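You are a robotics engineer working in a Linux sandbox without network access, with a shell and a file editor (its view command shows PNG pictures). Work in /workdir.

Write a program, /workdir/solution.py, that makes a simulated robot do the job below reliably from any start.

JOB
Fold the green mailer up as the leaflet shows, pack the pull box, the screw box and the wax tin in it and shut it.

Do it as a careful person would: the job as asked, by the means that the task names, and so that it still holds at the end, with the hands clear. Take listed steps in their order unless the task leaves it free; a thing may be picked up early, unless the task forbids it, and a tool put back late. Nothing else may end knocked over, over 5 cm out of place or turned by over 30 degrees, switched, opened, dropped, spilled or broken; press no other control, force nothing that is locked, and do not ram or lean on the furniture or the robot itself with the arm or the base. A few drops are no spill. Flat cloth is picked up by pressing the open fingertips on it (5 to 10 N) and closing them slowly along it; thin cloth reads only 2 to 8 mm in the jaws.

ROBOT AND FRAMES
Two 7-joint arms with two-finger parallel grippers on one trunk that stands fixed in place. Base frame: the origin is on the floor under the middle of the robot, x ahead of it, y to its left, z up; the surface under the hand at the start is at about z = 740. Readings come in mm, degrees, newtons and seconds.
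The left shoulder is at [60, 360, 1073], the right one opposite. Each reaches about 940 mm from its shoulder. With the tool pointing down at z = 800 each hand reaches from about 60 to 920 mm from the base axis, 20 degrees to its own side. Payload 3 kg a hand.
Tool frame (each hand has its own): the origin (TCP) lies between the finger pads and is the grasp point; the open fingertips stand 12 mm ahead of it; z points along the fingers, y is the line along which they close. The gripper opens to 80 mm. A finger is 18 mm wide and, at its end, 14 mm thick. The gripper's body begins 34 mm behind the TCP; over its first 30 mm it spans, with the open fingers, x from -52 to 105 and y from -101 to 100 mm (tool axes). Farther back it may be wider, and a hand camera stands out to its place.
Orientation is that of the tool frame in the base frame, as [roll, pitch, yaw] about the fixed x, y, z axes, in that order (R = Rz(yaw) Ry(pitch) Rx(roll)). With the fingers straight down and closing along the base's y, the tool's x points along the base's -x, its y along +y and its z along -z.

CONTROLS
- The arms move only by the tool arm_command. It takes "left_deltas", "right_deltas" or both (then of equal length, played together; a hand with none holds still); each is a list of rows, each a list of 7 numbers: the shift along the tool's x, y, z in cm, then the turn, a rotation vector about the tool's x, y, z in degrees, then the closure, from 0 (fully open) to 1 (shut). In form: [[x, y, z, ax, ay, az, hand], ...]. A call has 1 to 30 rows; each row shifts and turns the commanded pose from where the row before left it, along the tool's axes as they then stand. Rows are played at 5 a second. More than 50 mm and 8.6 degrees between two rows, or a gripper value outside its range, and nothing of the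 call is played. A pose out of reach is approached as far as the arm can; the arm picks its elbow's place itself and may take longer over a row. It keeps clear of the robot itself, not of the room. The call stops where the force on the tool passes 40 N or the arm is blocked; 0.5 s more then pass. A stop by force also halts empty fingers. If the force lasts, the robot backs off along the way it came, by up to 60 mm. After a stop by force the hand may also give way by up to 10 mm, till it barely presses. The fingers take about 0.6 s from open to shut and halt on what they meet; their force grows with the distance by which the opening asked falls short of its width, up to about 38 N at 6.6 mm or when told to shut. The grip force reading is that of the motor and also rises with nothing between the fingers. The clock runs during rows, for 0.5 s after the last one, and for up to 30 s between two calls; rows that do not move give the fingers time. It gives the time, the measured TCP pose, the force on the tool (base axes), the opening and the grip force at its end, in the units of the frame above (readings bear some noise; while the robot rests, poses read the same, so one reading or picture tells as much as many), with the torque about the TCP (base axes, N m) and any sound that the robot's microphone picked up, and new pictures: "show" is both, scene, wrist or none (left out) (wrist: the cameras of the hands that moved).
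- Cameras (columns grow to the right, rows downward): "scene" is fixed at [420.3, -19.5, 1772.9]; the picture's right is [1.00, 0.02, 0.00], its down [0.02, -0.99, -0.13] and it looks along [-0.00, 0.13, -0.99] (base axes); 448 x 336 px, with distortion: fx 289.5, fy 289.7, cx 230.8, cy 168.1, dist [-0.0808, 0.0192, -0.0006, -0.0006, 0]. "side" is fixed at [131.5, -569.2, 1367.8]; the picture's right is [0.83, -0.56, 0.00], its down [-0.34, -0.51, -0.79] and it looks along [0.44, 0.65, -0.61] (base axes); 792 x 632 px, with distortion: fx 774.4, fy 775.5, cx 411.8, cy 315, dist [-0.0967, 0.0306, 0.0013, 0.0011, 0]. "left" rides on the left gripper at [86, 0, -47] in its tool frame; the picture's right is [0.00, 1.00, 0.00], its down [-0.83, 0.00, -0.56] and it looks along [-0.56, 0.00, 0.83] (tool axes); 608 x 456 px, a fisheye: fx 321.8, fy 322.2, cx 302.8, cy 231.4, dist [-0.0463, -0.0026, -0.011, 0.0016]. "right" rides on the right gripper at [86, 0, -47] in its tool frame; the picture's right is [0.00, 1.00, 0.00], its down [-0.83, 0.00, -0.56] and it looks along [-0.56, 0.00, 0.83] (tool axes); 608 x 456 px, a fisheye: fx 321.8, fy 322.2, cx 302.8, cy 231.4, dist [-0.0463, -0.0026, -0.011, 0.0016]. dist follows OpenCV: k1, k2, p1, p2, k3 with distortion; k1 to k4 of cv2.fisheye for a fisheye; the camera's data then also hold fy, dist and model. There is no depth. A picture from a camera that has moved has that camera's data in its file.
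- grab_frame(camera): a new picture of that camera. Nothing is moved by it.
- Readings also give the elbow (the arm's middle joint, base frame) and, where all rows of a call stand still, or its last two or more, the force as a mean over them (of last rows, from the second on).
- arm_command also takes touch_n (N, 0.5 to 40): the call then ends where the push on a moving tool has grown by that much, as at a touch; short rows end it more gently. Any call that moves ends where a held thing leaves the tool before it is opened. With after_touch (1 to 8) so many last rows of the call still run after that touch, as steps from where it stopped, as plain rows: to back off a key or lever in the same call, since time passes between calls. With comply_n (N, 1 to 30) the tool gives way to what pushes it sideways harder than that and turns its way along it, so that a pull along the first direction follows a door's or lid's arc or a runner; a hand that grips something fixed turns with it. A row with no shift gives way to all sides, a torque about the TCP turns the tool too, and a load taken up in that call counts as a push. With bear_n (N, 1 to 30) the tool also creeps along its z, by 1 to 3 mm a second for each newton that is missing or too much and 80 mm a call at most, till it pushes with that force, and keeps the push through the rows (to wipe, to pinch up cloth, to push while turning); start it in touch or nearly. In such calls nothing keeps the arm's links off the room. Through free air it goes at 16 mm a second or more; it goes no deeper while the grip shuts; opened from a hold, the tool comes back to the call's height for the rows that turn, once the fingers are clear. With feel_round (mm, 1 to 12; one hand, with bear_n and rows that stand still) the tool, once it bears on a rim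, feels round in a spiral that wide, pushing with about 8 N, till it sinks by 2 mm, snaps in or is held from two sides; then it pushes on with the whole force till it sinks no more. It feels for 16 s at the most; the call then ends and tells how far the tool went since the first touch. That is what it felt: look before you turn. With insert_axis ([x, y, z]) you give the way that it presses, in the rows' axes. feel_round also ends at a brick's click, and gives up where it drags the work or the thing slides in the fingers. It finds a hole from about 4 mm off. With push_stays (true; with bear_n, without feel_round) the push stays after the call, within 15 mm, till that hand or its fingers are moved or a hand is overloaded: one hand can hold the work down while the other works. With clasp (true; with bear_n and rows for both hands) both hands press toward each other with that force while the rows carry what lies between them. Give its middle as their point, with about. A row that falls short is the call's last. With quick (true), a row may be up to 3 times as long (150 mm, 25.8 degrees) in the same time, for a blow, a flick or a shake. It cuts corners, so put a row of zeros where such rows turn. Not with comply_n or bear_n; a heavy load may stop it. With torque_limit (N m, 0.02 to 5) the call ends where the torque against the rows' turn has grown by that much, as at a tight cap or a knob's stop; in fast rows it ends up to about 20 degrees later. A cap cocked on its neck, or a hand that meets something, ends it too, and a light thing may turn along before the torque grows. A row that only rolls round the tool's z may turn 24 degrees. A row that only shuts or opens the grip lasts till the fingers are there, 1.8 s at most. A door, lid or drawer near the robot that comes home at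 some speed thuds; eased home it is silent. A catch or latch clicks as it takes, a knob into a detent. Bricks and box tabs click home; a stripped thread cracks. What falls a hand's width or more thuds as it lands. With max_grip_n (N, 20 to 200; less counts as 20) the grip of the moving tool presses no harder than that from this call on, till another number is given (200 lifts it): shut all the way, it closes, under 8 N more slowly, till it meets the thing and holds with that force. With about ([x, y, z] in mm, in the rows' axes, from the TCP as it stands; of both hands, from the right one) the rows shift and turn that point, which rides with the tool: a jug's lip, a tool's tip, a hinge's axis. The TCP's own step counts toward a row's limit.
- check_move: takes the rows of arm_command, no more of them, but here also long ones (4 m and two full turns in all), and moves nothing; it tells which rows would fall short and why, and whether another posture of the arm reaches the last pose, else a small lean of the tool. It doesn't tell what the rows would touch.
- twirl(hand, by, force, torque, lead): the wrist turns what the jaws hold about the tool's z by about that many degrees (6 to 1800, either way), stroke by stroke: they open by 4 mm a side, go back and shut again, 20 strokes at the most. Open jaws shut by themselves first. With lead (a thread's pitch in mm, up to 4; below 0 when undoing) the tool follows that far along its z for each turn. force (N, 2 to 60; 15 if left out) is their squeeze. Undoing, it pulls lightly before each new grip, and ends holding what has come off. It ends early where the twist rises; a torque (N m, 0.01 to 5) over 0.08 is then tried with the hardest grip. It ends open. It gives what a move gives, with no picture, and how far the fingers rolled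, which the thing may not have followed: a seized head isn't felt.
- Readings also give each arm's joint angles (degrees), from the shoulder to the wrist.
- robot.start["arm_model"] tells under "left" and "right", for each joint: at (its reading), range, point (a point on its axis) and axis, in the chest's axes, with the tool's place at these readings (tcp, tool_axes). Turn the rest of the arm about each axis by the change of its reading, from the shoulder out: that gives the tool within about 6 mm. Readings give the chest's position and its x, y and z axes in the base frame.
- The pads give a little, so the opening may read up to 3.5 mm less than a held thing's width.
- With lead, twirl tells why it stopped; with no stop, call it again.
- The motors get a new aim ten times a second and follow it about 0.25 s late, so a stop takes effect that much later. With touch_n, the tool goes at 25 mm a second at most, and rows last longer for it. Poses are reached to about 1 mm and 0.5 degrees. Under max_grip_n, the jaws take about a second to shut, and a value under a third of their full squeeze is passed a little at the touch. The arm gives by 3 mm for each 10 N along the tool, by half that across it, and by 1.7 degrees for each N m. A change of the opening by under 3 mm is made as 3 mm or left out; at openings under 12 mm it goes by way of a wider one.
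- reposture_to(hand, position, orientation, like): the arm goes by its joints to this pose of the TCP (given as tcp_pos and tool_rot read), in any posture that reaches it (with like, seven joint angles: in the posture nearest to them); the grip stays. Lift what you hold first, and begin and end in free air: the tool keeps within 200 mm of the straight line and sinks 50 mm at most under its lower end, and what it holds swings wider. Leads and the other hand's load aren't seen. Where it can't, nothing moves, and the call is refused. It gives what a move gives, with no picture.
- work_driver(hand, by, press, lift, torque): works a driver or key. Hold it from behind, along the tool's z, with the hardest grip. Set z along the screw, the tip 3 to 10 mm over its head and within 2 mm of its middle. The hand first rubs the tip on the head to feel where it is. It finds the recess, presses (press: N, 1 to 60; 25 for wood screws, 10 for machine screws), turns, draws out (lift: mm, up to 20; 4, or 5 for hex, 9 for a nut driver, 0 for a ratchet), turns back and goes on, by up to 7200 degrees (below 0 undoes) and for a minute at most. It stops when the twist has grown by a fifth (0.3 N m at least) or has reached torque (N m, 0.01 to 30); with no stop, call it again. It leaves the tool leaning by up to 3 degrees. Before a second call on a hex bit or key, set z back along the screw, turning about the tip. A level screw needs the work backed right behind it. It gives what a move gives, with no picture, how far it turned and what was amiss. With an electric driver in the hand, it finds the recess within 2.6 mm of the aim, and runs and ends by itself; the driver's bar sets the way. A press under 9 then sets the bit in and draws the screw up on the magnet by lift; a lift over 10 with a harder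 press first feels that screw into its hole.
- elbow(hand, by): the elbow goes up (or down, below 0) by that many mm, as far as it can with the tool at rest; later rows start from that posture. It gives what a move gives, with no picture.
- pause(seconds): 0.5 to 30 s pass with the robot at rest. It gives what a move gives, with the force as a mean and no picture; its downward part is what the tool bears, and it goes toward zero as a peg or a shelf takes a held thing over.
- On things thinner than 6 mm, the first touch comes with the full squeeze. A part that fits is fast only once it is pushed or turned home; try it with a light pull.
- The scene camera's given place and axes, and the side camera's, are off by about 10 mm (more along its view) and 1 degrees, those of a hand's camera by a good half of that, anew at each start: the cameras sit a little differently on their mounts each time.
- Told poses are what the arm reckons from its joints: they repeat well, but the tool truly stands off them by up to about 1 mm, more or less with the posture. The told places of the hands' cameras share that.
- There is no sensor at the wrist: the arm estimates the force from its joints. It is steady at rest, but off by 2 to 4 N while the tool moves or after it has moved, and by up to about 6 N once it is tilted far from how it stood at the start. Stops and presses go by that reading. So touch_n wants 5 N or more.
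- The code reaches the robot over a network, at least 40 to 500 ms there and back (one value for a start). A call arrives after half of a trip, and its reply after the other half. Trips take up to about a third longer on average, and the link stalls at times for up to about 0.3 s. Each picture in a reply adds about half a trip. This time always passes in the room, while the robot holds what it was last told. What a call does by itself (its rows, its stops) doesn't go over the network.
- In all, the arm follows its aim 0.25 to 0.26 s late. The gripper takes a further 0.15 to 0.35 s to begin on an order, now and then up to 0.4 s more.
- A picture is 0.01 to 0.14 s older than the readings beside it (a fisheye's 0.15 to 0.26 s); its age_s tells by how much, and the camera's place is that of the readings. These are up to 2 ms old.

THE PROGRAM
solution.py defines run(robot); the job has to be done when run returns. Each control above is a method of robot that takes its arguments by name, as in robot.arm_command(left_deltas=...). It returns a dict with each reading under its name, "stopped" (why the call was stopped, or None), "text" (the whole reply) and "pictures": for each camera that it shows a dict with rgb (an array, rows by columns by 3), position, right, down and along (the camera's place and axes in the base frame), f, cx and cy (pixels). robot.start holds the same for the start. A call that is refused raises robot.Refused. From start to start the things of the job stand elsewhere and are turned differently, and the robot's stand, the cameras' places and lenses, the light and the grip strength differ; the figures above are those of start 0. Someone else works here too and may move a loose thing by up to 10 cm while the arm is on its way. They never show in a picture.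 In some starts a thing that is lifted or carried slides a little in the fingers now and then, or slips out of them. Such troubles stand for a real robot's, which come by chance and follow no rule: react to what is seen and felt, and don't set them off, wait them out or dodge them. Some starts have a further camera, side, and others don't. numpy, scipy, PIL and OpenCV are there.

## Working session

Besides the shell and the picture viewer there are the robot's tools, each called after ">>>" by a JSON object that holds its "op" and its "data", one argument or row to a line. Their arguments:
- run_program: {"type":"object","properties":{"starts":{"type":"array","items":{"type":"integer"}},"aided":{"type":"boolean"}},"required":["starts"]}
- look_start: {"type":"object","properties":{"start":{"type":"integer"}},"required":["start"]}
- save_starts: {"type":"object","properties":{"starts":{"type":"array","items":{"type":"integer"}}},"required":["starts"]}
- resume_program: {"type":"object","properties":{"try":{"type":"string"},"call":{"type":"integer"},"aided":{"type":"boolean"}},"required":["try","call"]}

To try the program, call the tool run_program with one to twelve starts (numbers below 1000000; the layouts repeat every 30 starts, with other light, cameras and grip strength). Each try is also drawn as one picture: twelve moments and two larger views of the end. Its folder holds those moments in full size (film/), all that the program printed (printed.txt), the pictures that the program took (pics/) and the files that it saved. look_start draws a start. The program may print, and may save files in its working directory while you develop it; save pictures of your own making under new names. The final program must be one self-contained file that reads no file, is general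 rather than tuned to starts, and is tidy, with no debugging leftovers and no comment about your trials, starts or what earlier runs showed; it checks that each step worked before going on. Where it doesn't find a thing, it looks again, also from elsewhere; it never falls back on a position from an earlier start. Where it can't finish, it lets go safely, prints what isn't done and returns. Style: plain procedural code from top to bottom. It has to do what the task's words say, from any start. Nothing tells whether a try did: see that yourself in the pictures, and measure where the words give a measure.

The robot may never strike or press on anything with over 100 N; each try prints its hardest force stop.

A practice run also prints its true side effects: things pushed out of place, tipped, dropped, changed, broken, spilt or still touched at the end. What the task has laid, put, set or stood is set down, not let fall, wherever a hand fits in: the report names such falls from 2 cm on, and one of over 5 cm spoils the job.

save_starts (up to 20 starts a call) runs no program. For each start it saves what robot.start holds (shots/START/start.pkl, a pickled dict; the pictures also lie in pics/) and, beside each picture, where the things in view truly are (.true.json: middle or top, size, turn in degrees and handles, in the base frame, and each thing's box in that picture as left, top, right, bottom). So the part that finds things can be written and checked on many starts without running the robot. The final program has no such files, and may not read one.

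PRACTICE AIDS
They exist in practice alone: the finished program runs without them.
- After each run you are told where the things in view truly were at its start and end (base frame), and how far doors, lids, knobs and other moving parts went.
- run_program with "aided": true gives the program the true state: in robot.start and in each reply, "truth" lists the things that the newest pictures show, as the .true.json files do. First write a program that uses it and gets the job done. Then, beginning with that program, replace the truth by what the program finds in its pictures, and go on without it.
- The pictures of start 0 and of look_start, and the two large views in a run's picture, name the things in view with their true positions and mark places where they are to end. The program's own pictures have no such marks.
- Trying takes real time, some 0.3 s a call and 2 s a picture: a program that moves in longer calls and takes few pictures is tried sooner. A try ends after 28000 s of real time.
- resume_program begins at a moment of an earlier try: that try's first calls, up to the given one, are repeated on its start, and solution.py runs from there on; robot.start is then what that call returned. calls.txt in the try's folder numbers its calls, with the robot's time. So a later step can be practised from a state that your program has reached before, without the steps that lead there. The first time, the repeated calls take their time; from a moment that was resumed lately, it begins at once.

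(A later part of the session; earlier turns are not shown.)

```bash
cd /workdir; cat src/2_vision.py
```

```text
# ---------------------------------------------------------------- the mailer's shape

def rim(corners):
    """Points along a closed outline, about 6 mm apart."""
    corners = np.array(corners, float)
    return np.vstack([np.linspace(a, b, int(np.linalg.norm(b - a) // 6) + 1, endpoint=False)
                      for a, b in zip(corners, np.roll(corners, -1, 0))])


def blank_panels():
    """Each panel's parent, a point of its hinge, its direction from there and its outline in the flat blank."""
    def both_halves(half):
        return rim(half + [(u, -v) for u, v in reversed(half)])

    panels = {
        'floor': (None, (56.5, 0), (-1, 0), both_halves([(-56.5, 93.5), (56.5, 93.5)])),
        'front': ('floor', (-56.5, 0), (-1, 0), both_halves([(-105, 3), (-109, 8), (-114.5, 10), (-114.5, 90.5), (-56.5, 90.5)])),
        'back': ('floor', (56.5, 0), (1, 0), both_halves([(56.5, 90.5), (115.5, 90.5)])),
        'lid': ('back', (115.5, 0), (1, 0), both_halves([(115.5, 82), (225, 82)])),
        'flap': ('lid', (225, 0), (1, 0), both_halves([(225, 78), (258, 78), (268, 75), (275, 68), (278, 58)]))}
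    side_panels = {
        'front ear': ('front', 90, [(-112.5, 90), (-110.5, 116), (-97, 142), (-63, 142), (-59.5, 138), (-59.5, 90)]),
        'back ear': ('back', 90, [(59.5, 90), (59.5, 138), (63, 142), (98, 142), (112, 116), (113.5, 90)]),
        'wing': ('lid', 82, [(119, 82), (121, 92), (127, 103), (137, 113), (150, 123), (165, 132), (202, 132), (218, 82)]),
        'outer wall': ('floor', 93.5, [(-58, 93.5), (-58, 153), (58, 153), (58, 93.5)]),
        'wall top': ('outer wall', 153, [(-54.5, 153), (-54.5, 160), (54.5, 160), (54.5, 153)]),
        'inner wall': ('wall top', 160, [(-54.3, 160), (-51, 216), (51, 216), (54.3, 160)])}
    for hand, side in SIDE.items():
        for name, (parent, v, corners) in side_panels.items():
            parent = parent if parent in panels else f'{hand} {parent}'
            panels[f'{hand} {name}'] = parent, (0, side * v), (0, side), rim(corners) * [1, side]
    return panels


PANELS = blank_panels()


def faces(model, eye):
    """The outline of each panel's face that is turned to the eye, in the base frame."""
    placed = {None: (rot(UP, model['yaw']), np.array([model['x'], model['y'], TABLE + 1.5]))}
    outlines = []
    for name, (parent, hinge, outward, points) in PANELS.items():
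        R, origin = placed[parent]
        fold, hinge = rot([outward[1], -outward[0], 0], model[name]), np.array([*hinge, 0])
        R, origin = placed[name] = R @ fold, origin + R @ (hinge - fold @ hinge)
        outlines.append(origin + points @ R[:, :2].T + 1.5 * np.sign((eye - origin) @ R[:, 2]) * R[:, 2])
    return outlines


# ---------------------------------------------------------------- pictures

def make_view(hand, picture):
    """Adds to a picture its brightness and two tints, which shadows hardly change; the table's wood reads zero."""
    rgb = cv2.GaussianBlur(picture['rgb'].astype(np.float32), (0, 0), 0.7) + 4
    logs = np.log(rgb)
    tone = np.dstack([logs[..., 1], logs[..., 1] - logs[..., 0], logs[..., 1] - logs[..., 2]])
    wood = (tone[..., 1] < 0) & (tone[..., 2] - tone[..., 1] > 0.45)
    require(wood.sum() > 2000, 'the table is not in view')
    level = np.median(tone[wood], axis=0)
    tone -= level
    rows, columns = np.indices(wood.shape)
    valid = np.hypot(columns - picture['cx'], rows - picture['cy']) < 0.94 * picture['f']
    vote = valid * ((tone[..., 1] > 0.5) * 1.0 - ((tone[..., 1] < 0.12) & (tone[..., 2] > -0.25)))
    return dict(picture, hand=hand, position=np.array(picture['position'], float),
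                axes=np.column_stack([picture[axis] for axis in ('right', 'down', 'along')]),
                tone=tone * valid[..., None], vote=vote.astype(np.float32),
                green=rgb[..., 1] - rgb[..., 0] * np.exp(level[1]))


def photograph(*hands):
    rest(0.5)
    return [make_view(hand, S['robot'].grab_frame(camera=hand)['pictures'][hand]) for hand in hands]


def project(view, points, model):
    """Where points lie in a fisheye picture, allowing for how the camera truly sits on its mount."""
    mount = [model[view['hand'], k] for k in range(6)]
    local = ((points - view['position']) @ view['axes'] - mount[:3]) @ rot(mount[3:], 1)
    radius = np.hypot(local[..., 0], local[..., 1]) + 1e-9
    angle = np.arctan2(radius, local[..., 2])
    bend = np.polyval([*view['dist'][3::-1], 1], np.minimum(angle, 1.3) ** 2)
    return local[..., :2] * (angle * bend / radius)[..., None] * [view['f'], view['fy']] + [view['cx'], view['cy']]


def sample(image, pixels):
    return cv2.remap(image, pixels.astype(np.float32), None, cv2.INTER_LINEAR)


def top_view(view, layer, xs, ys, height=0):
    """A layer of a picture as it lies on a level plane; rows follow ys and columns follow xs."""
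    points = np.dstack([*np.meshgrid(xs, ys), np.full((len(ys), len(xs)), TABLE + height)])
    return sample(view[layer], project(view, points, S['model']))


# ---------------------------------------------------------------- fitting the mailer to pictures

SPLITS = np.cumsum([len(panel[3]) for panel in PANELS.values()])[:-1]
NEXT = np.concatenate([np.roll(part, -1) for part in np.split(np.arange(sum(len(p[3]) for p in PANELS.values())), SPLITS)])


def outline_pixels(view, model):
    return project(view, np.vstack(faces(model, view['position'])), model)


def silhouette(view, pixels):
    mask = np.zeros(view['vote'].shape, np.uint8)
    for outline in np.split(np.int32(pixels * 16), SPLITS):
        cv2.fillPoly(mask, [outline], 1, shift=4)
    return mask


def overlap(views, model):
    """Green pixels less wooden pixels within the model's silhouette."""
    return sum(float(view['vote'][silhouette(view, outline_pixels(view, model)) > 0].sum()) for view in views)


def climb(views, model, spread, scales=(2, 1, 0.5, 0.25)):
    """Roughly fits the model's free values, given with their spreads, by trying steps that shrink."""
    def merit(trial):
        return overlap(views, trial) - 20 * sum(((trial[key] - model[key]) / spread[key]) ** 2 for key in spread)

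    best, top = model, merit(model)
    for scale in scales:
        for _ in range(4):
            before = top
            for key in spread:
                for sign in (1, -1):
                    trial = {**best, key: best[key] + sign * scale * spread[key]}
                    score = merit(trial)
                    if score > top:
                        best, top = trial, score
                        break
            if top == before:
                break
    return best


def find_edges(view, model, reach):
    """Pairs points of the model's silhouette with edges between green and wood that lie within reach.

    Returns their numbers, normals and edge positions, and how many points had only green or wood beside them."""
    pixels = outline_pixels(view, model)
    mask = silhouette(view, pixels)
    middle, along = (pixels + pixels[NEXT]) / 2, pixels[NEXT] - pixels
    normal = along[:, ::-1] * [1, -1] / (np.linalg.norm(along, axis=1, keepdims=True) + 1e-9)
    covered = sample(mask, middle[:, None] + normal[:, None] * np.array([-5, -2.5, 2.5, 5])[:, None]).astype(int)
    outward = covered[:, :2].sum(1) - covered[:, 2:].sum(1)
    normal *= np.sign(outward)[:, None]
    steps = np.arange(-reach - 3, reach + 3.1, 0.5)
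    line = middle[:, None] + normal[:, None] * steps[:, None]
    vote, green = sample(view['vote'], line), sample(view['green'], line)
    centre = len(steps) // 2
    clear = (np.abs(outward) == 2) & (np.abs(vote[:, [centre - 6, centre + 6]]).min(1) > 0.5)
    is_edge = (vote[:, :-12] > 0.5) & (vote[:, 12:] < -0.5)
    strength = is_edge * (green[:, 4:-8] - green[:, 8:-4]) * np.exp(-(steps[6:-6] / reach) ** 2)
    index = np.flatnonzero((np.abs(outward) == 2) & (strength.max(1) > 0))
    start = strength[index].argmax(1)
    profile = green[index[:, None], start[:, None] + np.arange(13)]
    inner, outer = profile[:, :2].mean(1), profile[:, -2:].mean(1)
    share = (profile[:, 2:-2].mean(1) - outer) / np.maximum(inner - outer, 1)
    offset = steps[start + 6] + 4.5 * (np.clip(share, 0, 1) - 0.5)
    return index, normal[index], middle[index] + normal[index] * offset[:, None], clear.sum()


def refine(views, model, spread, expected=None, reaches=(12, 8, 5, 3, 3)):
    """Fits the model's free values to the edges; also returns the share of edges that agree in the worst view."""
    keys, sigma = list(spread), np.array(list(spread.values()), float)
    prior = np.array([(expected or model)[key] for key in keys])
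    for reach in reaches:
        edges = [find_edges(view, model, reach) for view in views]

        def misses(trial):
            result = []
            for view, (index, normal, target, _) in zip(views, edges):
                pixels = outline_pixels(view, trial)
                result.append((((pixels[index] + pixels[NEXT[index]]) / 2 - target) * normal).sum(1))
            return result

        miss = np.concatenate(misses(model))
        slope = np.column_stack([(np.concatenate(misses({**model, key: model[key] + 0.01})) - miss) / 0.01 for key in keys])
        values, change = np.array([model[key] for key in keys]), np.zeros(len(keys))
        for _ in range(4):
            weighted = slope.T / (1 + ((miss + slope @ change) / (reach / 4)) ** 2)
            change = -np.linalg.solve(weighted @ slope + np.diag(sigma ** -2), weighted @ miss + (values - prior) / sigma ** 2)
        model = {**model, **dict(zip(keys, values + change))}
    return model, min((np.abs(miss) < 2).sum() / max(edge[3], 30) for miss, edge in zip(misses(model), edges))


def fit(views):
    """Updates the mailer's place and its loose panels from pictures; tells whether they agree with it."""
    expected = S['model']
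    loose = dict.fromkeys(S['loose'], 8)
    for pose in ({'x': 5, 'y': 5, 'yaw': 3}, {'x': 30, 'y': 30, 'yaw': 10}):
        model = climb(views, expected, pose) if pose['x'] > 5 else expected
        model = climb(views, model, {'x': 5, 'y': 5, 'yaw': 3, **loose})
        model, agreement = refine(views, model, {**pose, **loose}, expected)
        if agreement > 0.7:
            S['model'] = model
            return True
    return False


def stand_by(hand, u=0, v=170, w=280):
    """Sets an empty hand above its side of the mailer, looking across it."""
    place = np.array([max(S['model']['x'] + u, 400), S['model']['y'] + v * SIDE[hand], TABLE + w])
    rise(hand, min(w, 250))
    swing(hand, (place, downward(90 * SIDE[hand]), 80))


def look(*hands):
    """Finds the mailer anew with these free hands (both, if none is named), from elsewhere if need be."""
    hands = hands or HANDS
    if S['views']:
        return S['views']
    for place in ((0, 170, 280), (-40, 230, 320), (40, 140, 330)):
        for hand in sorted(hands, key=lambda hand: SIDE[hand] * S['aim'][hand][0][1]):
            stand_by(hand, *place)
        views = photograph(*hands)
        if fit(views):
            S['views'] = views
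            return views
    raise Setback('the mailer does not look as it should')


def expect(loose=None, **angles):
    """Notes the angles at which panels should now stand, and whether they are free to stand elsewhere."""
    for name, angle in angles.items():
        name = name.replace('_', ' ')
        S['model'][name] = angle
        S['loose'] = [panel for panel in S['loose'] if panel != name] + [name] * (loose is not False)


# ---------------------------------------------------------------- finding the things to pack

def drawing(name, scale):
    """A thing's top with its print and a margin of table, in the tones of make_view."""
    length, breadth, _ = THINGS[name]
    x, y = np.meshgrid(*(np.arange(-(size // 2 + 5) // scale * scale, size / 2 + 5 + scale / 2, scale) for size in (length, breadth)))
    x, y = x - x.mean(), y - y.mean()

    def patch(left, right, top, bottom):
        return np.minimum.reduce([x - left, right - x, y - top, bottom - y])

    face = patch(-length / 2, length / 2, -breadth / 2, breadth / 2)
    layers = {
        'pull box': [(face, (0.55, 0.1, -0.16)), (patch(-4, 48, -11, -4), (0.1, 0.09, -0.16)), (patch(-4, 48, 5, 11), (0.35, 0.1, -0.16)),
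                     (np.minimum(10.4 - y, 21 * (1 - np.hypot((x + 30) / 19, (y - 10.4) / 24.4))), (-0.1, -0.39, 0.11))],
        'screw box': [(face, (0.8, 0.24, -0.45)), (patch(-22, 22, -7.5, -0.5), (0.35, 0.24, -0.45)),
                      (patch(-16, 16, 5.5, 12), (0.55, 0.24, -0.45)), (patch(-28, 28, -18, -14), (-0.2, 0.7, -0.9))],
        'wax tin': [(24.5 - np.hypot(x, y), (0.15, 0.15, -0.2)), (22 - np.hypot(x, y), (-0.45, 1.2, -0.35)),
                    (patch(-16, 16, -8, -2), (0.05, 0.5, -0.15)), (patch(-14, 14, 4, 9.5), (-0.15, 0.7, -0.2))]}
    image = np.zeros((*x.shape, 3))
    for depth, tone in layers[name]:
        image += np.clip(depth / (scale + 1) + 0.5, 0, 1)[..., None] * (tone - image)
    return image.astype(np.float32)


def match(view, name, centre, radius, yaws, scale):
    """The best likeness of a thing near a place: its score and its x, y and yaw."""
    weights = np.float32([0.5, 1, 1])
    template = drawing(name, scale) * weights
    energy = ((template - template.mean((0, 1))) ** 2).sum()
    half = int((radius + THINGS[name][0] * 0.6 + 8) / scale)
    steps = scale * np.arange(-half, half + 1)
    image = top_view(view, 'tone', centre[0] + steps, centre[1] - steps, THINGS[name][2]) * weights
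    best = 0, None
    for yaw in yaws:
        turned = cv2.warpAffine(image, cv2.getRotationMatrix2D((half, half), -float(yaw), 1), image.shape[:2])
        contrast = cv2.matchTemplate(turned, template, cv2.TM_CCOEFF) / energy
        score = cv2.matchTemplate(turned, template, cv2.TM_CCOEFF_NORMED) * np.clip(contrast / 0.6, 0, 1)
        along, across = np.meshgrid(*(scale * (np.arange(n) - (n - 1) / 2) for n in score.shape[::-1]))
        peak = np.unravel_index(np.argmax(score * (np.hypot(along, across) <= radius)), score.shape)
        if score[peak] > best[0]:
            place = np.add(centre[:2], rot(UP, yaw)[:2, :2] @ [along[peak], -across[peak]])
            best = score[peak], np.array([*place, yaw])
    return best


def spot(views, name, centre=None, radius=330):
    """The x, y and yaw of a thing within a radius of a place (else of where each view looks), or None."""
    best = 0.58, None
    for view in views:
        middle = (560, 0.6 * view['position'][1]) if centre is None else centre
        _, rough = match(view, name, middle, radius, range(0, 360, 12), 3 if centre is None else 2)
        if rough is not None:
            found = match(view, name, rough, 6, rough[2] + np.arange(-9, 9.1, 1), 1)
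            best = max(best, found, key=lambda pair: pair[0])
    return best[1]
```

```bash
cd /workdir; cat src/3_prepare.py
```

```text
# ---------------------------------------------------------------- surveying the table

MAP_X, MAP_Y = np.arange(100, 1100, 5), np.arange(-700, 701, 5)


def overview(x=500):
    """Pictures of the whole table from both hands, each from far out and from near the middle."""
    views = []
    for y in (430, 170):
        for hand, side in SIDE.items():
            rise(hand, 310)
            swing(hand, (np.array([x, y * side, TABLE + 310]), downward(90 * side), 80))
        views += photograph(*HANDS)
    return views


def find_blank(views):
    """A rough model of the flat blank, set on the largest green patch."""
    green = np.max([top_view(view, 'vote', MAP_X, MAP_Y) for view in views], axis=0) > 0.5
    count, _, stats, centres = cv2.connectedComponentsWithStats(cv2.morphologyEx(np.uint8(green), cv2.MORPH_OPEN, np.ones((3, 3))))
    require(count > 1, 'no green blank is in view')
    centre = centres[1 + stats[1:, cv2.CC_STAT_AREA].argmax()] * 5 + [MAP_X[0], MAP_Y[0]]
    trials = [{**S['model'], 'x': centre[0] - 62 * cosd(yaw), 'y': centre[1] - 62 * sind(yaw), 'yaw': yaw} for yaw in range(-180, 180, 10)]
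    trials.sort(key=lambda trial: -overlap(views, trial))
    return max((climb(views, trial, {'x': 20, 'y': 20, 'yaw': 4}) for trial in trials[:4]), key=lambda trial: overlap(views, trial))


def calibrate(views):
    """Finds the blank's place together with how each camera sits, from pictures with different headings."""
    x, y = S['model']['x'], S['model']['y']
    views = list(views)
    for hand, side in SIDE.items():
        above = S['aim'][hand]
        for place, heading in (([x + 60, y + 110 * side, TABLE + 200], 60), ([max(x - 10, 410), y + 20 * side, TABLE + 200], 180)):
            play({OTHER[hand]: [(np.array([500, y - 330 * side, TABLE + 310]), None, None)]})
            swing(hand, (np.array(place), downward(heading * side), 80))
            views += photograph(hand)
        rise(hand, 310)
        swing(hand, above)
    mounts = {(hand, k): 4 if k < 3 else 0.6 for hand in HANDS for k in range(6)}
    model, agreement = refine(views, S['model'], {'x': 30, 'y': 30, 'yaw': 10, **mounts}, reaches=(24, 24, 16, 8, 5, 3, 3))
    require(agreement > 0.8, 'the pictures of the blank disagree')
    S['model'] = model


def near_edge(views):
    """The x of the table's edge: the last step from dark to light before the blank that runs all the way across."""
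    light = np.ma.masked_equal(np.vstack([top_view(view, 'tone', MAP_X, np.arange(-400, 401, 10))[..., 0] for view in views]), 0)
    steps = np.ma.median(light[:, 3:] - light[:, :-3], axis=0).filled(0)
    found = MAP_X[:-3][(steps > 0.25) & (MAP_X[:-3] < S['model']['x'] - 60)]
    return found.max() if len(found) else np.vstack(faces(S['model'], UP))[:, 0].min()


def map_table(views):
    """Notes where the table is bare, and where the mailer has room between its edge and the leaflet's stand."""
    edge = near_edge(views)
    bare = np.uint8(np.min([top_view(view, 'vote', MAP_X, MAP_Y) for view in views], axis=0) < -0.5)
    for outline in faces(S['model'], UP):
        cv2.fillPoly(bare, [np.int32((outline[:, :2] - [MAP_X[0], MAP_Y[0]]) / 5 + 0.5)], 1)
    S['table'] = cv2.morphologyEx(bare, cv2.MORPH_CLOSE, np.ones((15, 15))) * (MAP_X > edge)
    middle = S['table'][np.abs(MAP_Y) <= 300]
    behind = (MAP_X > S['model']['x'] + 100) & (middle.min(0) == 0)
    stand = MAP_X[behind.argmax()] if behind.any() else MAP_X[-1]
    S['work'] = max(edge + 80, min(450, stand - 270))
    S['flat'] = max(edge + 30, min(450, stand - 295))
    S['crease'] = max(edge - 25, min(420, stand - 325))
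    S['stand'] = stand


def survey():
    for hand, side in SIDE.items():
        rise(hand, 310)
    play({hand: [(np.array([500, 300 * side, TABLE + 330]), None, None)] for hand, side in SIDE.items()})
    views = overview(S['sweeps'].pop(0))
    S['model'] = find_blank(views[2:])
    calibrate(views[2:])
    map_table(views)
    for name in THINGS:
        S['things'][name] = spot(views, name)


# ---------------------------------------------------------------- handling the things

def thing_outline(name):
    (x, y, yaw), (length, breadth, height) = S['things'][name], THINGS[name]
    if name == 'wax tin':
        points = length / 2 * np.column_stack([cosd(np.arange(0, 360, 15)), sind(np.arange(0, 360, 15))])
    else:
        points = rim(np.array([(-1, -1), (1, -1), (1, 1), (-1, 1)]) * [length / 2, breadth / 2])
    return np.column_stack([points @ rot(UP, yaw)[:2, :2].T + [x, y], np.full(len(points), TABLE + height)])


def obstacles(name):
    """Points of the mailer, of the other things and of the stand's foot."""
    stand = [(S['stand'] + 0.3 * w, y, TABLE + w) for y in range(-300, 301, 15) for w in (30, 100, 250)]
    others = [thing_outline(other) for other, place in S['things'].items() if other != name and place is not None]
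    return np.vstack([*faces(S['model'], UP), stand, *others])


def room_to_grasp(name, heading, opening):
    """How near the hand comes to anything else on its way down over a thing."""
    parts = [((-9, 9), (opening / 2, opening / 2 + 22), 4), ((-9, 9), (-opening / 2 - 22, -opening / 2), 4),
             ((-21, 21), (-101, 101), 45), ((-52, 113), (-17, 17), 55)]
    local = (obstacles(name) - [*S['things'][name][:2], TABLE]) @ rot(UP, heading)
    room = np.inf
    for xs, ys, height in parts:
        points = local[local[:, 2] > height, :2]
        gap = np.abs(points - [np.mean(xs), np.mean(ys)]) - [np.ptp(xs) / 2, np.ptp(ys) / 2]
        room = min(room, gap.max(1).min(initial=np.inf))
    return room


def choose_grasp(name, hand, spans):
    """The heading with most room among those that close the fingers on one of these spans of the thing."""
    yaw, (length, breadth, _) = S['things'][name][2], THINGS[name]
    if name == 'wax tin':
        options = [(heading, length) for heading in range(0, 360, 15)]
    else:
        options = [(yaw + quarter * 90, (breadth, length)[quarter % 2]) for quarter in range(4)]
    options = [(heading, span) for heading, span in options if span in spans]
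    return max(options, key=lambda option: min(room_to_grasp(name, option[0], min(80, option[1] + 26)), 12)
               - abs(wrap(option[0] - 150 * SIDE[hand])) / 60 - 99 * (abs(wrap(option[0] - 120 * SIDE[hand])) > 140))


def search(name):
    """Looks over the whole table for a thing, from one place after another."""
    for x in (500, 420, 600):
        S['things'][name] = spot(overview(x), name)
        if S['things'][name] is not None:
            return
    raise Setback(f'the {name} is nowhere to be seen')


def approach(name, spans):
    """Brings the nearer hand close above a thing, looking until it lies where it was last seen."""
    for _ in range(6):
        if S['things'][name] is None:
            search(name)
        place = S['things'][name]
        hand = 'left' if place[1] > 0 else 'right'
        heading, span = choose_grasp(name, hand, spans)
        above = np.array([*place[:2], TABLE + THINGS[name][2] + 75]), downward(heading), min(80, span + 26)
        if np.linalg.norm(S['aim'][hand][0] - above[0]) > 30 or (S['aim'][hand][1].T @ above[1]).trace() < 2.8:
            make_way(OTHER[hand])
            rise(hand)
            swing(hand, (np.array([max(place[0], 400), place[1], TABLE + 280]), *above[1:]))
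        play({hand: [above]})
        S['things'][name] = seen = spot(photograph(hand), name, place, 130)
        if seen is not None and np.linalg.norm(seen[:2] - place[:2]) < 6:
            turned = 0 if name == 'wax tin' else wrap(seen[2] - place[2], 180)
            if abs(turned) < 8:
                return hand, heading + turned, span
    raise Setback(f'the {name} does not keep its place')


def holds(hand, span):
    return abs(width(hand) + 1 - span) < 4


def pick(name, spans, depth):
    """Takes a thing by its upper part and lifts it just clear of the others."""
    hand, heading, span = approach(name, spans)
    place = np.array([*S['things'][name][:2], TABLE + THINGS[name][2] + 12 - depth])
    play({hand: [(place + 30 * UP, downward(heading), None)]}, step=15)
    play({hand: [(place, None, None)]}, step=5, touch_n=9)
    grip(hand, 0)
    require(holds(hand, span), f'the fingers missed the {name}')
    play({hand: [(place + 25 * UP, None, None)]}, step=8)
    return hand, heading, span


def free_place(name):
    """The nearest bare place for a thing that is out of the way of the folding."""
    side = np.sign(S['things'][name][1])
    reach = THINGS[name][0] / 2 + 20
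    margin = cv2.distanceTransform(S['table'], cv2.DIST_L2, 5) * 5
    others = obstacles(name)[:, :2]
    places = [(x, side * y) for x in range(440, 700, 20) for y in range(440, 541, 20)
              if margin[(side.astype(int) * y - MAP_Y[0]) // 5, (x - MAP_X[0]) // 5] > reach + 10
              and np.linalg.norm(others - (x, side * y), axis=1).min() > reach + 30]
    require(places, f'there is no room for the {name}')
    return np.array(min(places, key=lambda place: abs(place[0] - S['things'][name][0]) + 3 * abs(place[1])))


def set_aside(name):
    """Moves a thing out to its side, unless it lies there already."""
    for _ in range(4):
        if S['things'][name] is None:
            search(name)
        if abs(S['things'][name][1]) > 410:
            return
        hand, heading, span = pick(name, THINGS[name][:2] if name != 'pull box' else [48], 13)
        turn = 0 if name == 'wax tin' else wrap(90 * (name == 'screw box') - S['things'][name][2], 180)
        turn = turn if abs(wrap(heading + turn - 120 * SIDE[hand])) < 140 else 0
        target = np.array([*free_place(name), S['aim'][hand][0][2]])
        play({hand: [(target, downward(heading + turn), None)]}, step=20)
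        play({hand: [(target - 24.5 * UP, None, None)]}, step=6)
        grip(hand, min(80, span + 16))
        play({hand: [(target + 50 * UP, None, None)]}, step=15)
        S['things'][name] = spot(photograph(hand), name, target, 130)
        rise(hand)
    require(S['things'][name] is not None and abs(S['things'][name][1]) > 410, f'the {name} is still in the way')


def clear_space():
    for name in ('wax tin', 'screw box', 'pull box'):
        set_aside(name)


def square_blank():
    """Sets the fingertips in two opposite inner corners of the flat blank and steers it square before the robot."""
    def corner(hand, gap, w=1.4):
        side = SIDE[hand]
        return put([side * diagonal * (79 + gap), side * (151 + gap), w], downward(90 * side), opening=14)

    def strain(diagonal):
        """How far the arms would have to stretch, fold up or cross for this pair of corners."""
        left, right = (to_base(([side * diagonal * 89, side * 161, 0], None, None))[0][:2] for side in (1, -1))
        reaches = np.linalg.norm([left - (60, 360), right - (60, -360)], axis=1)
        return np.abs(reaches - 530).max() - 0.3 * (left[1] - right[1])

    for _ in range(5):
        look()
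        x, y, yaw = S['model']['x'], S['model']['y'], wrap(S['model']['yaw'])
        if abs(x - S['flat']) < 6 and abs(y) < 10 and abs(yaw) < 3:
            return
        diagonal = min((1, -1), key=strain)
        go_both({hand: [corner(hand, 10, 150), corner(hand, 10, 12)] for hand in HANDS})
        go_both({hand: [corner(hand, 10), corner(hand, 1.5)] for hand in HANDS}, step=2)
        paths = {hand: [] for hand in HANDS}
        for share in np.linspace(0, 1, 13)[1:]:
            S['model'] = {**S['model'], 'x': x + (S['flat'] - x) * share ** (0.7 if x > S['flat'] else 2),
                          'y': y * (1 - share), 'yaw': yaw * (1 - share)}
            for hand in HANDS:
                paths[hand].append(to_base(corner(hand, 1.5)))
        play(paths, step=7, turn=3)
        go_both({hand: [corner(hand, 8, 3), corner(hand, 8, 12)] for hand in HANDS}, step=3)
    raise Setback('the blank does not come to lie square')
```

```bash
cd /workdir; cat src/4_tray.py
```

```text
# ---------------------------------------------------------------- raising the back and the front wall

def holds_card(hand, layers=1):
    return abs(width(hand) - 3 * layers) < 1.2 + 0.4 * layers


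def pin_back_wall(w, v=-16):
    """Where the left fingertips bear on the flat back wall; the one in line with the right hand bears more."""
    return put([78, v, w], rot([1, 0, 0], 0.8) @ downward(180, 42), (-9, 0, 12), 80)


def lift_front_edge(squeeze):
    """A right finger pad presses on the front edge and lifts it by friction, until it keeps a bend."""
    def pad(angle, depth, dw=0):
        radius, tilt = 171 - depth, 6 * min(angle / 12, 1)
        point = [56.5 - radius * cosd(angle) + tilt * sind(angle), -64, 0.6 + radius * sind(angle) + tilt * cosd(angle) + dw]
        return put(point, astride(87.5, -1), (0, 38, 12), 76)

    go('right', pad(0, -10, 150), pad(0, -10, 10))
    go('right', pad(0, -8, -1.8), pad(0, -4, -1.8), step=1.5)
    before = lag('left')[0] - lag('right')[0]
    go('right', pad(0, 6.3, -1.8), step=1.5)
    felt = lag('left')[0] - lag('right')[0] - before
    depth = 6.3 + np.clip(squeeze - felt, -2.5, 3.5)
    go('right', pad(0, depth, -1.8), step=1.5)
    go('right', *[pad(angle, depth - angle / 60) for angle in range(1, 44, 3)], step=4)
    rest(5)
    go('right', *[pad(angle, depth - angle / 60) for angle in range(40, 27, -3)], pad(20, depth - 3.3), pad(14, depth - 4.3), pad(14, -25), step=6)


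def fork_front_edge():
    """Slips one right finger under the raised front edge, lifts it further and takes hold of it."""
    def fork(angle, radius=159):
        opening = 76 if angle < 30 else 40
        point = [56.5 - radius * cosd(angle), -62, 1.5 + radius * sind(angle)]
        return put(point, astride(np.interp(angle, [5, 20], [55, 47]), -1), (0, opening / 2, 12), opening)

    go('right', fork(12, 205), fork(3, 190), fork(3.4), *map(fork, range(8, 51, 4)), step=10)
    go('right', floor_raised(55), step=10)
    grip('right', 0)


def floor_raised(angle, front=0, dw=0):
    """Where the right hand holds the front wall when the floor stands at an angle and the wall is bent from it."""
    hinge = np.array([56.5 - 113 * cosd(angle), -62, 1.5 + 113 * sind(angle) + dw])
    return hinge + 52 * np.array([-cosd(angle + front), 0, sind(angle + front)]), astride(angle + front, -1), None


def carry_to(x, hand='right', step=15):
    """Slides the mailer, which this hand holds, until it lies square before the robot at this distance."""
    held = aim(hand)
    S['model'] = {**S['model'], 'x': x, 'y': 0, 'yaw': 0}
    go(hand, (*held, None), step=step, turn=2)


def take_front_edge():
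    """Gets hold of the front edge of the flat blank with the right hand, while the left one pins the back wall."""
    for squeeze in (6.5, 7.5, 5.5, 6.5):
        look()
        ready('left', [60, 200, 250], *pin_back_wall(0)[1:])
        ready('right', [-170, -140, 250], astride(87.5, -1), 76)
        go('left', pin_back_wall(120, 60), pin_back_wall(30))
        go('left', pin_back_wall(10), pin_back_wall(-4), step=2)
        if S['model']['back'] < 11:
            lift_front_edge(squeeze)
        else:
            go('right', ([-190, -62, 100], None, None))
        fork_front_edge()
        go('left', pin_back_wall(15), step=3)
        shift('left', [20, 60, 70], [0, 230, 200])
        if holds_card('right'):
            return expect(floor=0, loose=False)
        expect(floor=6, back=6)
        withdraw()
    raise Setback('the front edge does not come up')


def bend_back_wall():
    """Turns the floor over onto the lid by its front edge; laid down again, it leaves the back wall standing."""
    take_front_edge()
    carry_to(S['crease'])
    pin = downward(270, 42)
    ready('left', [130, 200, 250], pin, 56)
    go('left', put([186, 45, 100], pin, (-9, 0, 12)), put([186, 45, 10], pin, (-9, 0, 12)))
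    go('left', put([186, 45, -1.5], pin, (-9, 0, 12)), step=1.5)
    go('right', *[floor_raised(angle, dw=1.5) for angle in range(62, 103, 5)], step=15)
    shift('left', [0, 0, 16], step=3)
    shift('left', [0, 150, 100], [-80, 300, 230])
    for angle in range(110, 141, 5):
        behind = 0.6 * max(0, angle - 125)
        place = floor_raised(angle, -behind, np.interp(angle, [115, 130], [4, 0]))[0]
        go('right', (place, astride(angle - 1.4 * behind, -1), None), step=15)
    rest(DWELL)
    go('right', *[floor_raised(angle, dw=6) for angle in range(130, 54, -5)], step=15)
    carry_to(S['flat'])
    go('right', *[floor_raised(angle, 55 - angle) for angle in range(50, -1, -5)], step=15)
    carry_to(S['work'])
    go('right', *[floor_raised(0, angle, -1) for angle in (60, 70, 80, 90, 90, 90, 90, 80, 70, 58)], step=5)
    expect(back=69, front=43, lid=0, flap=0)
    grip('right', 44)
    shift('right', [-20, 0, 30], [-30, 0, 100], step=10)
    look()
    require(S['model']['back'] > 58, 'the back wall does not stay up')


def bend_front_wall():
    """The left hand pins the floor while the right fingertips push the front wall far over."""
    R = downward(180, -28)

    def push(angle):
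        return touch([-56.5 - 46 * cosd(angle), -45, 1.5 + 46 * sind(angle)], [-sind(angle), 0, -cosd(angle)], R, opening=50)

    look()
    start = S['model']['front'] - 16
    ready('left', [11, 150, 260], downward(180, 7), 80)
    go('left', ([11, 98, 113], None, None), ([11, 98, 23], None, None))
    go('left', ([11, 98, 9.5], None, None), step=1.5)
    ready('right', [-130, -90, 250], R, 50)
    go('right', ([-150, -45, 100], R, None), ([-150, -45, 60], R, None), push(start))
    go('right', *map(push, np.linspace(start, 120, 10)), step=10)
    go('right', *map(push, (128, 135, 145, 152, 158)), step=4)
    rest(DWELL)
    go('right', *map(push, range(150, 59, -10)), ([-150, -45, 60], R, None), step=10)
    go('right', ([-140, -70, 200], R, None))
    shift('left', [0, 0, 14], step=3)
    shift('left', [0, 0, 90], [-10, 70, 220])
    expect(front=91, left_front_ear=-26, right_front_ear=-26)
    look()
    require(S['model']['front'] > 80, 'the front wall does not stay up')


# ---------------------------------------------------------------- folding the side walls

def take_front_wall(hand, v):
    """Pinches the front wall, v from its middle on the hand's side, and presses the mailer to the table."""
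    side, angle = SIDE[hand], S['model']['front']
    R, place = astride(90, side), np.array([-56.5, v * side, 46.5])
    over = place - [45 * cosd(angle), 0, 0]
    ready(hand, [-90, 170 * side, 260], R, 40)
    go(hand, (over + [-50, 0, 70], R, None), (over + [-10, 0, 50], R, None))
    go(hand, (over + [-4, 0, 0], R, None), step=15)
    go(hand, (place, R, 0))
    rest(0.5)
    require(holds_card(hand), 'the fingers missed the front wall')
    carry_to(S['work'], hand, 4)
    shift(hand, [0, 0, -3.5], step=2)
    expect(front=90, loose=False)


def leave_front_wall(hand):
    shift(hand, [0, 0, 3.5])
    grip(hand, 40)
    shift(hand, [-4, 0, 55], [-50, 0, 70], [-50, 130 * SIDE[hand], 200], step=20)


def fold_ears(hand):
    """Pushes the front ear and then the back ear far in, until they stay across the side."""
    side, finger = SIDE[hand], (0, -25 * SIDE[hand], 12)
    outside, behind, inside = downward(180, 0, -22 * side), downward(180 + 90 * side, 65), downward(180, -26, -15 * side)

    def front(angle):
        point = [-56.5 + 42 * sind(angle), side * (90 + 42 * cosd(angle)), 42]
        return touch(point, [-cosd(angle), side * sind(angle), 0], outside, finger, (9, 7), 36)

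    def back(angle, R):
        point = [56.5 - 44 * sind(angle), side * (90 + 44 * cosd(angle)), 36]
        return touch(point, [cosd(angle), side * sind(angle), 0], R, *((finger, (9, 7)) if R is inside else ()))

    ready(hand, [-20, 220 * side, 250], outside, 36)
    go(hand, put([-105, 135 * side, 90], outside, finger), front(-55))
    go(hand, *map(front, [*range(-45, 91, 15), *range(100, 146, 9)]), step=10)
    rest(DWELL)
    go(hand, *map(front, range(135, 59, -15)), put([-20, 160 * side, 80], outside, finger), step=15)
    expect(**{hand + ' front ear': 86}, loose=False)
    go(hand, put([0, 200 * side, 120], outside, opening=0), put([100, 200 * side, 60], behind),
       put([100, 180 * side, 36], behind), put([100, 133 * side, 36], behind), step=25)
    go(hand, put([60, 133 * side, 36], behind), *[back(angle, behind) for angle in range(20, 91, 10)], step=10)
    go(hand, back(70, behind), back(50, behind), put([40, 170 * side, 45], behind), step=15)
    go(hand, put([0, 220 * side, 120], behind), put([-10, 170 * side, 90], inside, finger, 36), put([35, 148 * side, 36], inside, finger))
    go(hand, *[back(angle, inside) for angle in [*range(50, 101, 10), *range(110, 147, 9)]], step=10)
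    rest(DWELL)
    go(hand, *[back(angle, inside) for angle in range(135, 59, -15)], put([10, 180 * side, 100], inside, finger), step=15)
    expect(**{hand + ' back ear': 83}, loose=False)


def raise_side(hand):
    """The holding hand tips the mailer so that this one gets under the side panel and can push it up."""
    side, holder, low = SIDE[hand], OTHER[hand], from_side(SIDE[hand], 46, 0)
    held, hinge = aim(holder), np.array([56.5, 0, 0])

    def tipped(angle, dw=3):
        return hinge + rot(ACROSS, angle) @ (held[0] + dw * UP - hinge), rot(ACROSS, angle) @ held[1], None

    def under(angle, radius=108, R=low, u=-32):
        return touch([u, side * (93.5 + radius * cosd(angle)), 1.5 + radius * sind(angle)], [0, side * sind(angle), -cosd(angle)], R)

    def on_table(v, w):
        return put([-32, v * side, w], low, (-9, 0, 12))

    ready(hand, [-10, 220 * side, 200], low, 0)
    go_both({hand: [on_table(232, 100), on_table(232, 2)], holder: [tipped(0), tipped(18)]})
    go_both({hand: [on_table(217, 2), on_table(212, 12), under(22, 112), under(30, 110), under(35)],
             holder: [tipped(18), tipped(18), tipped(12), tipped(0, 5), tipped(0, 1.5)]}, step=5)
    go(hand, *[under(40 + 40 * k, R=from_side(side, 46 - 16 * k, 90 * k), u=-32 + 26 * k) for k in np.linspace(0, 1, 9)], step=10)
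    require(holds_card(holder), 'the front wall slipped out')


def push_back_wall(hand):
    """Leaves the front wall and pushes the lid's top forward until the back wall stands square."""
    v, u = 50 * SIDE[hand], 56.5 + 190 * cosd(S['model']['back']) / sind(S['model']['back'])
    shift(hand, [0, 0, 2])
    grip(hand, 60)
    shift(hand, [0, 0, 70], step=10)
    go(hand, ([-20, v, 250], astride(90, SIDE[hand]), None), ([u - 4, v, 250], None, None), ([u - 4, v, 202], None, None))
    go(hand, ([(u + 35) / 2, v, 210], None, None), ([18, v, 212], None, None), step=8)


def latch_side(hand):
    """A pinch brings the inner wall's tabs over the floor's slots, rocking starts them and the palm presses them home."""
    side = SIDE[hand]

    def seat(opening, w, lean=0):
        return [-6, (95 - max(opening, 9) / 2) * side, w], from_side(side, lean, 90), opening

    def palm(w):
        return put([-6, 87 * side, w], from_side(side, -7, 90), (0, 0, -35.4), 32)

    S['clicks'] = 0
    go(hand, seat(30, 34), step=2)
    for w in (26, 24, 23, 22):
        go(hand, seat(24, 32), *[seat(0, 32)] * 3, step=2)
        go(hand, seat(0, 32, 6), *[seat(0, w, lean) for lean in (6, -8, 6, -8)], seat(0, 31), step=2, turn=3)
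        if S['clicks']:
            break
    require(S['clicks'], f'the tabs of the {hand} side wall did not click home')
    grip(hand, 32)
    go(hand, palm(66), palm(55), palm(55), palm(66), seat(32, 34), step=1.5, turn=3)


def roll_side(hand):
    """One finger backs the outer wall while the other rolls the inner wall over it and into the floor's slots."""
    side, holder = SIDE[hand], OTHER[hand]

    def over(angle, lean, opening, spare=0):
        R = from_side(side, lean, 90)
        top = np.array([-6, side * (93.5 - 7 * sind(angle / 2)), 61 + 7 * cosd(angle / 2)])
        along, normal = np.array([0, -side * sind(angle), cosd(angle)]), [0, side * cosd(angle), sind(angle)]
        place = touch(top + 44 * along, normal, R, (0, -side * (opening / 2 + 7), 12), (9, 7))[0]
        gap = side * (place + R @ [0, side * opening / 2, 12])[1] - 95.5 - spare
        if angle > 70 or (angle > 30 and gap < 0):
            place = place + along * gap / sind(angle)
        return place, R, opening

    go(hand, over(-22, 30, 50), step=3)
    go(hand, *[over(angle, 35, 50, 6) for angle in range(-15, 66, 10)], step=6)
    go(hand, over(72, 35, 50, 5), over(80, 35, 50, 2), over(88, 33, 50), step=4)
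    leaning = S['model']['back'] < 86
    if leaning:
        push_back_wall(holder)
    else:
        leave_front_wall(holder)
    go(hand, over(95, 28, 44), over(100, 24, 38), over(110, 16, 38), over(120, 16, 38),
       over(130, 8, 38), over(137, 8, 38), over(144, 3, 38), step=4)
    latch_side(hand)
    shift(hand, [0, 0, 65], [-30, 130 * side, 125])
    if leaning:
        shift(holder, [40, 0, 0], [40, 0, 50], [-20, -120 * side, 70], step=15)
    expect(back=91, **{f'{hand} {panel}': angle for panel, angle in
                       (('front ear', 90), ('back ear', 90), ('outer wall', 90), ('wall top', 90), ('inner wall', 90))}, loose=False)


def fold_side(hand):
    look()
    take_front_wall(OTHER[hand], 64)
    look(hand)
    fold_ears(hand)
    raise_side(hand)
    roll_side(hand)
    look()
```

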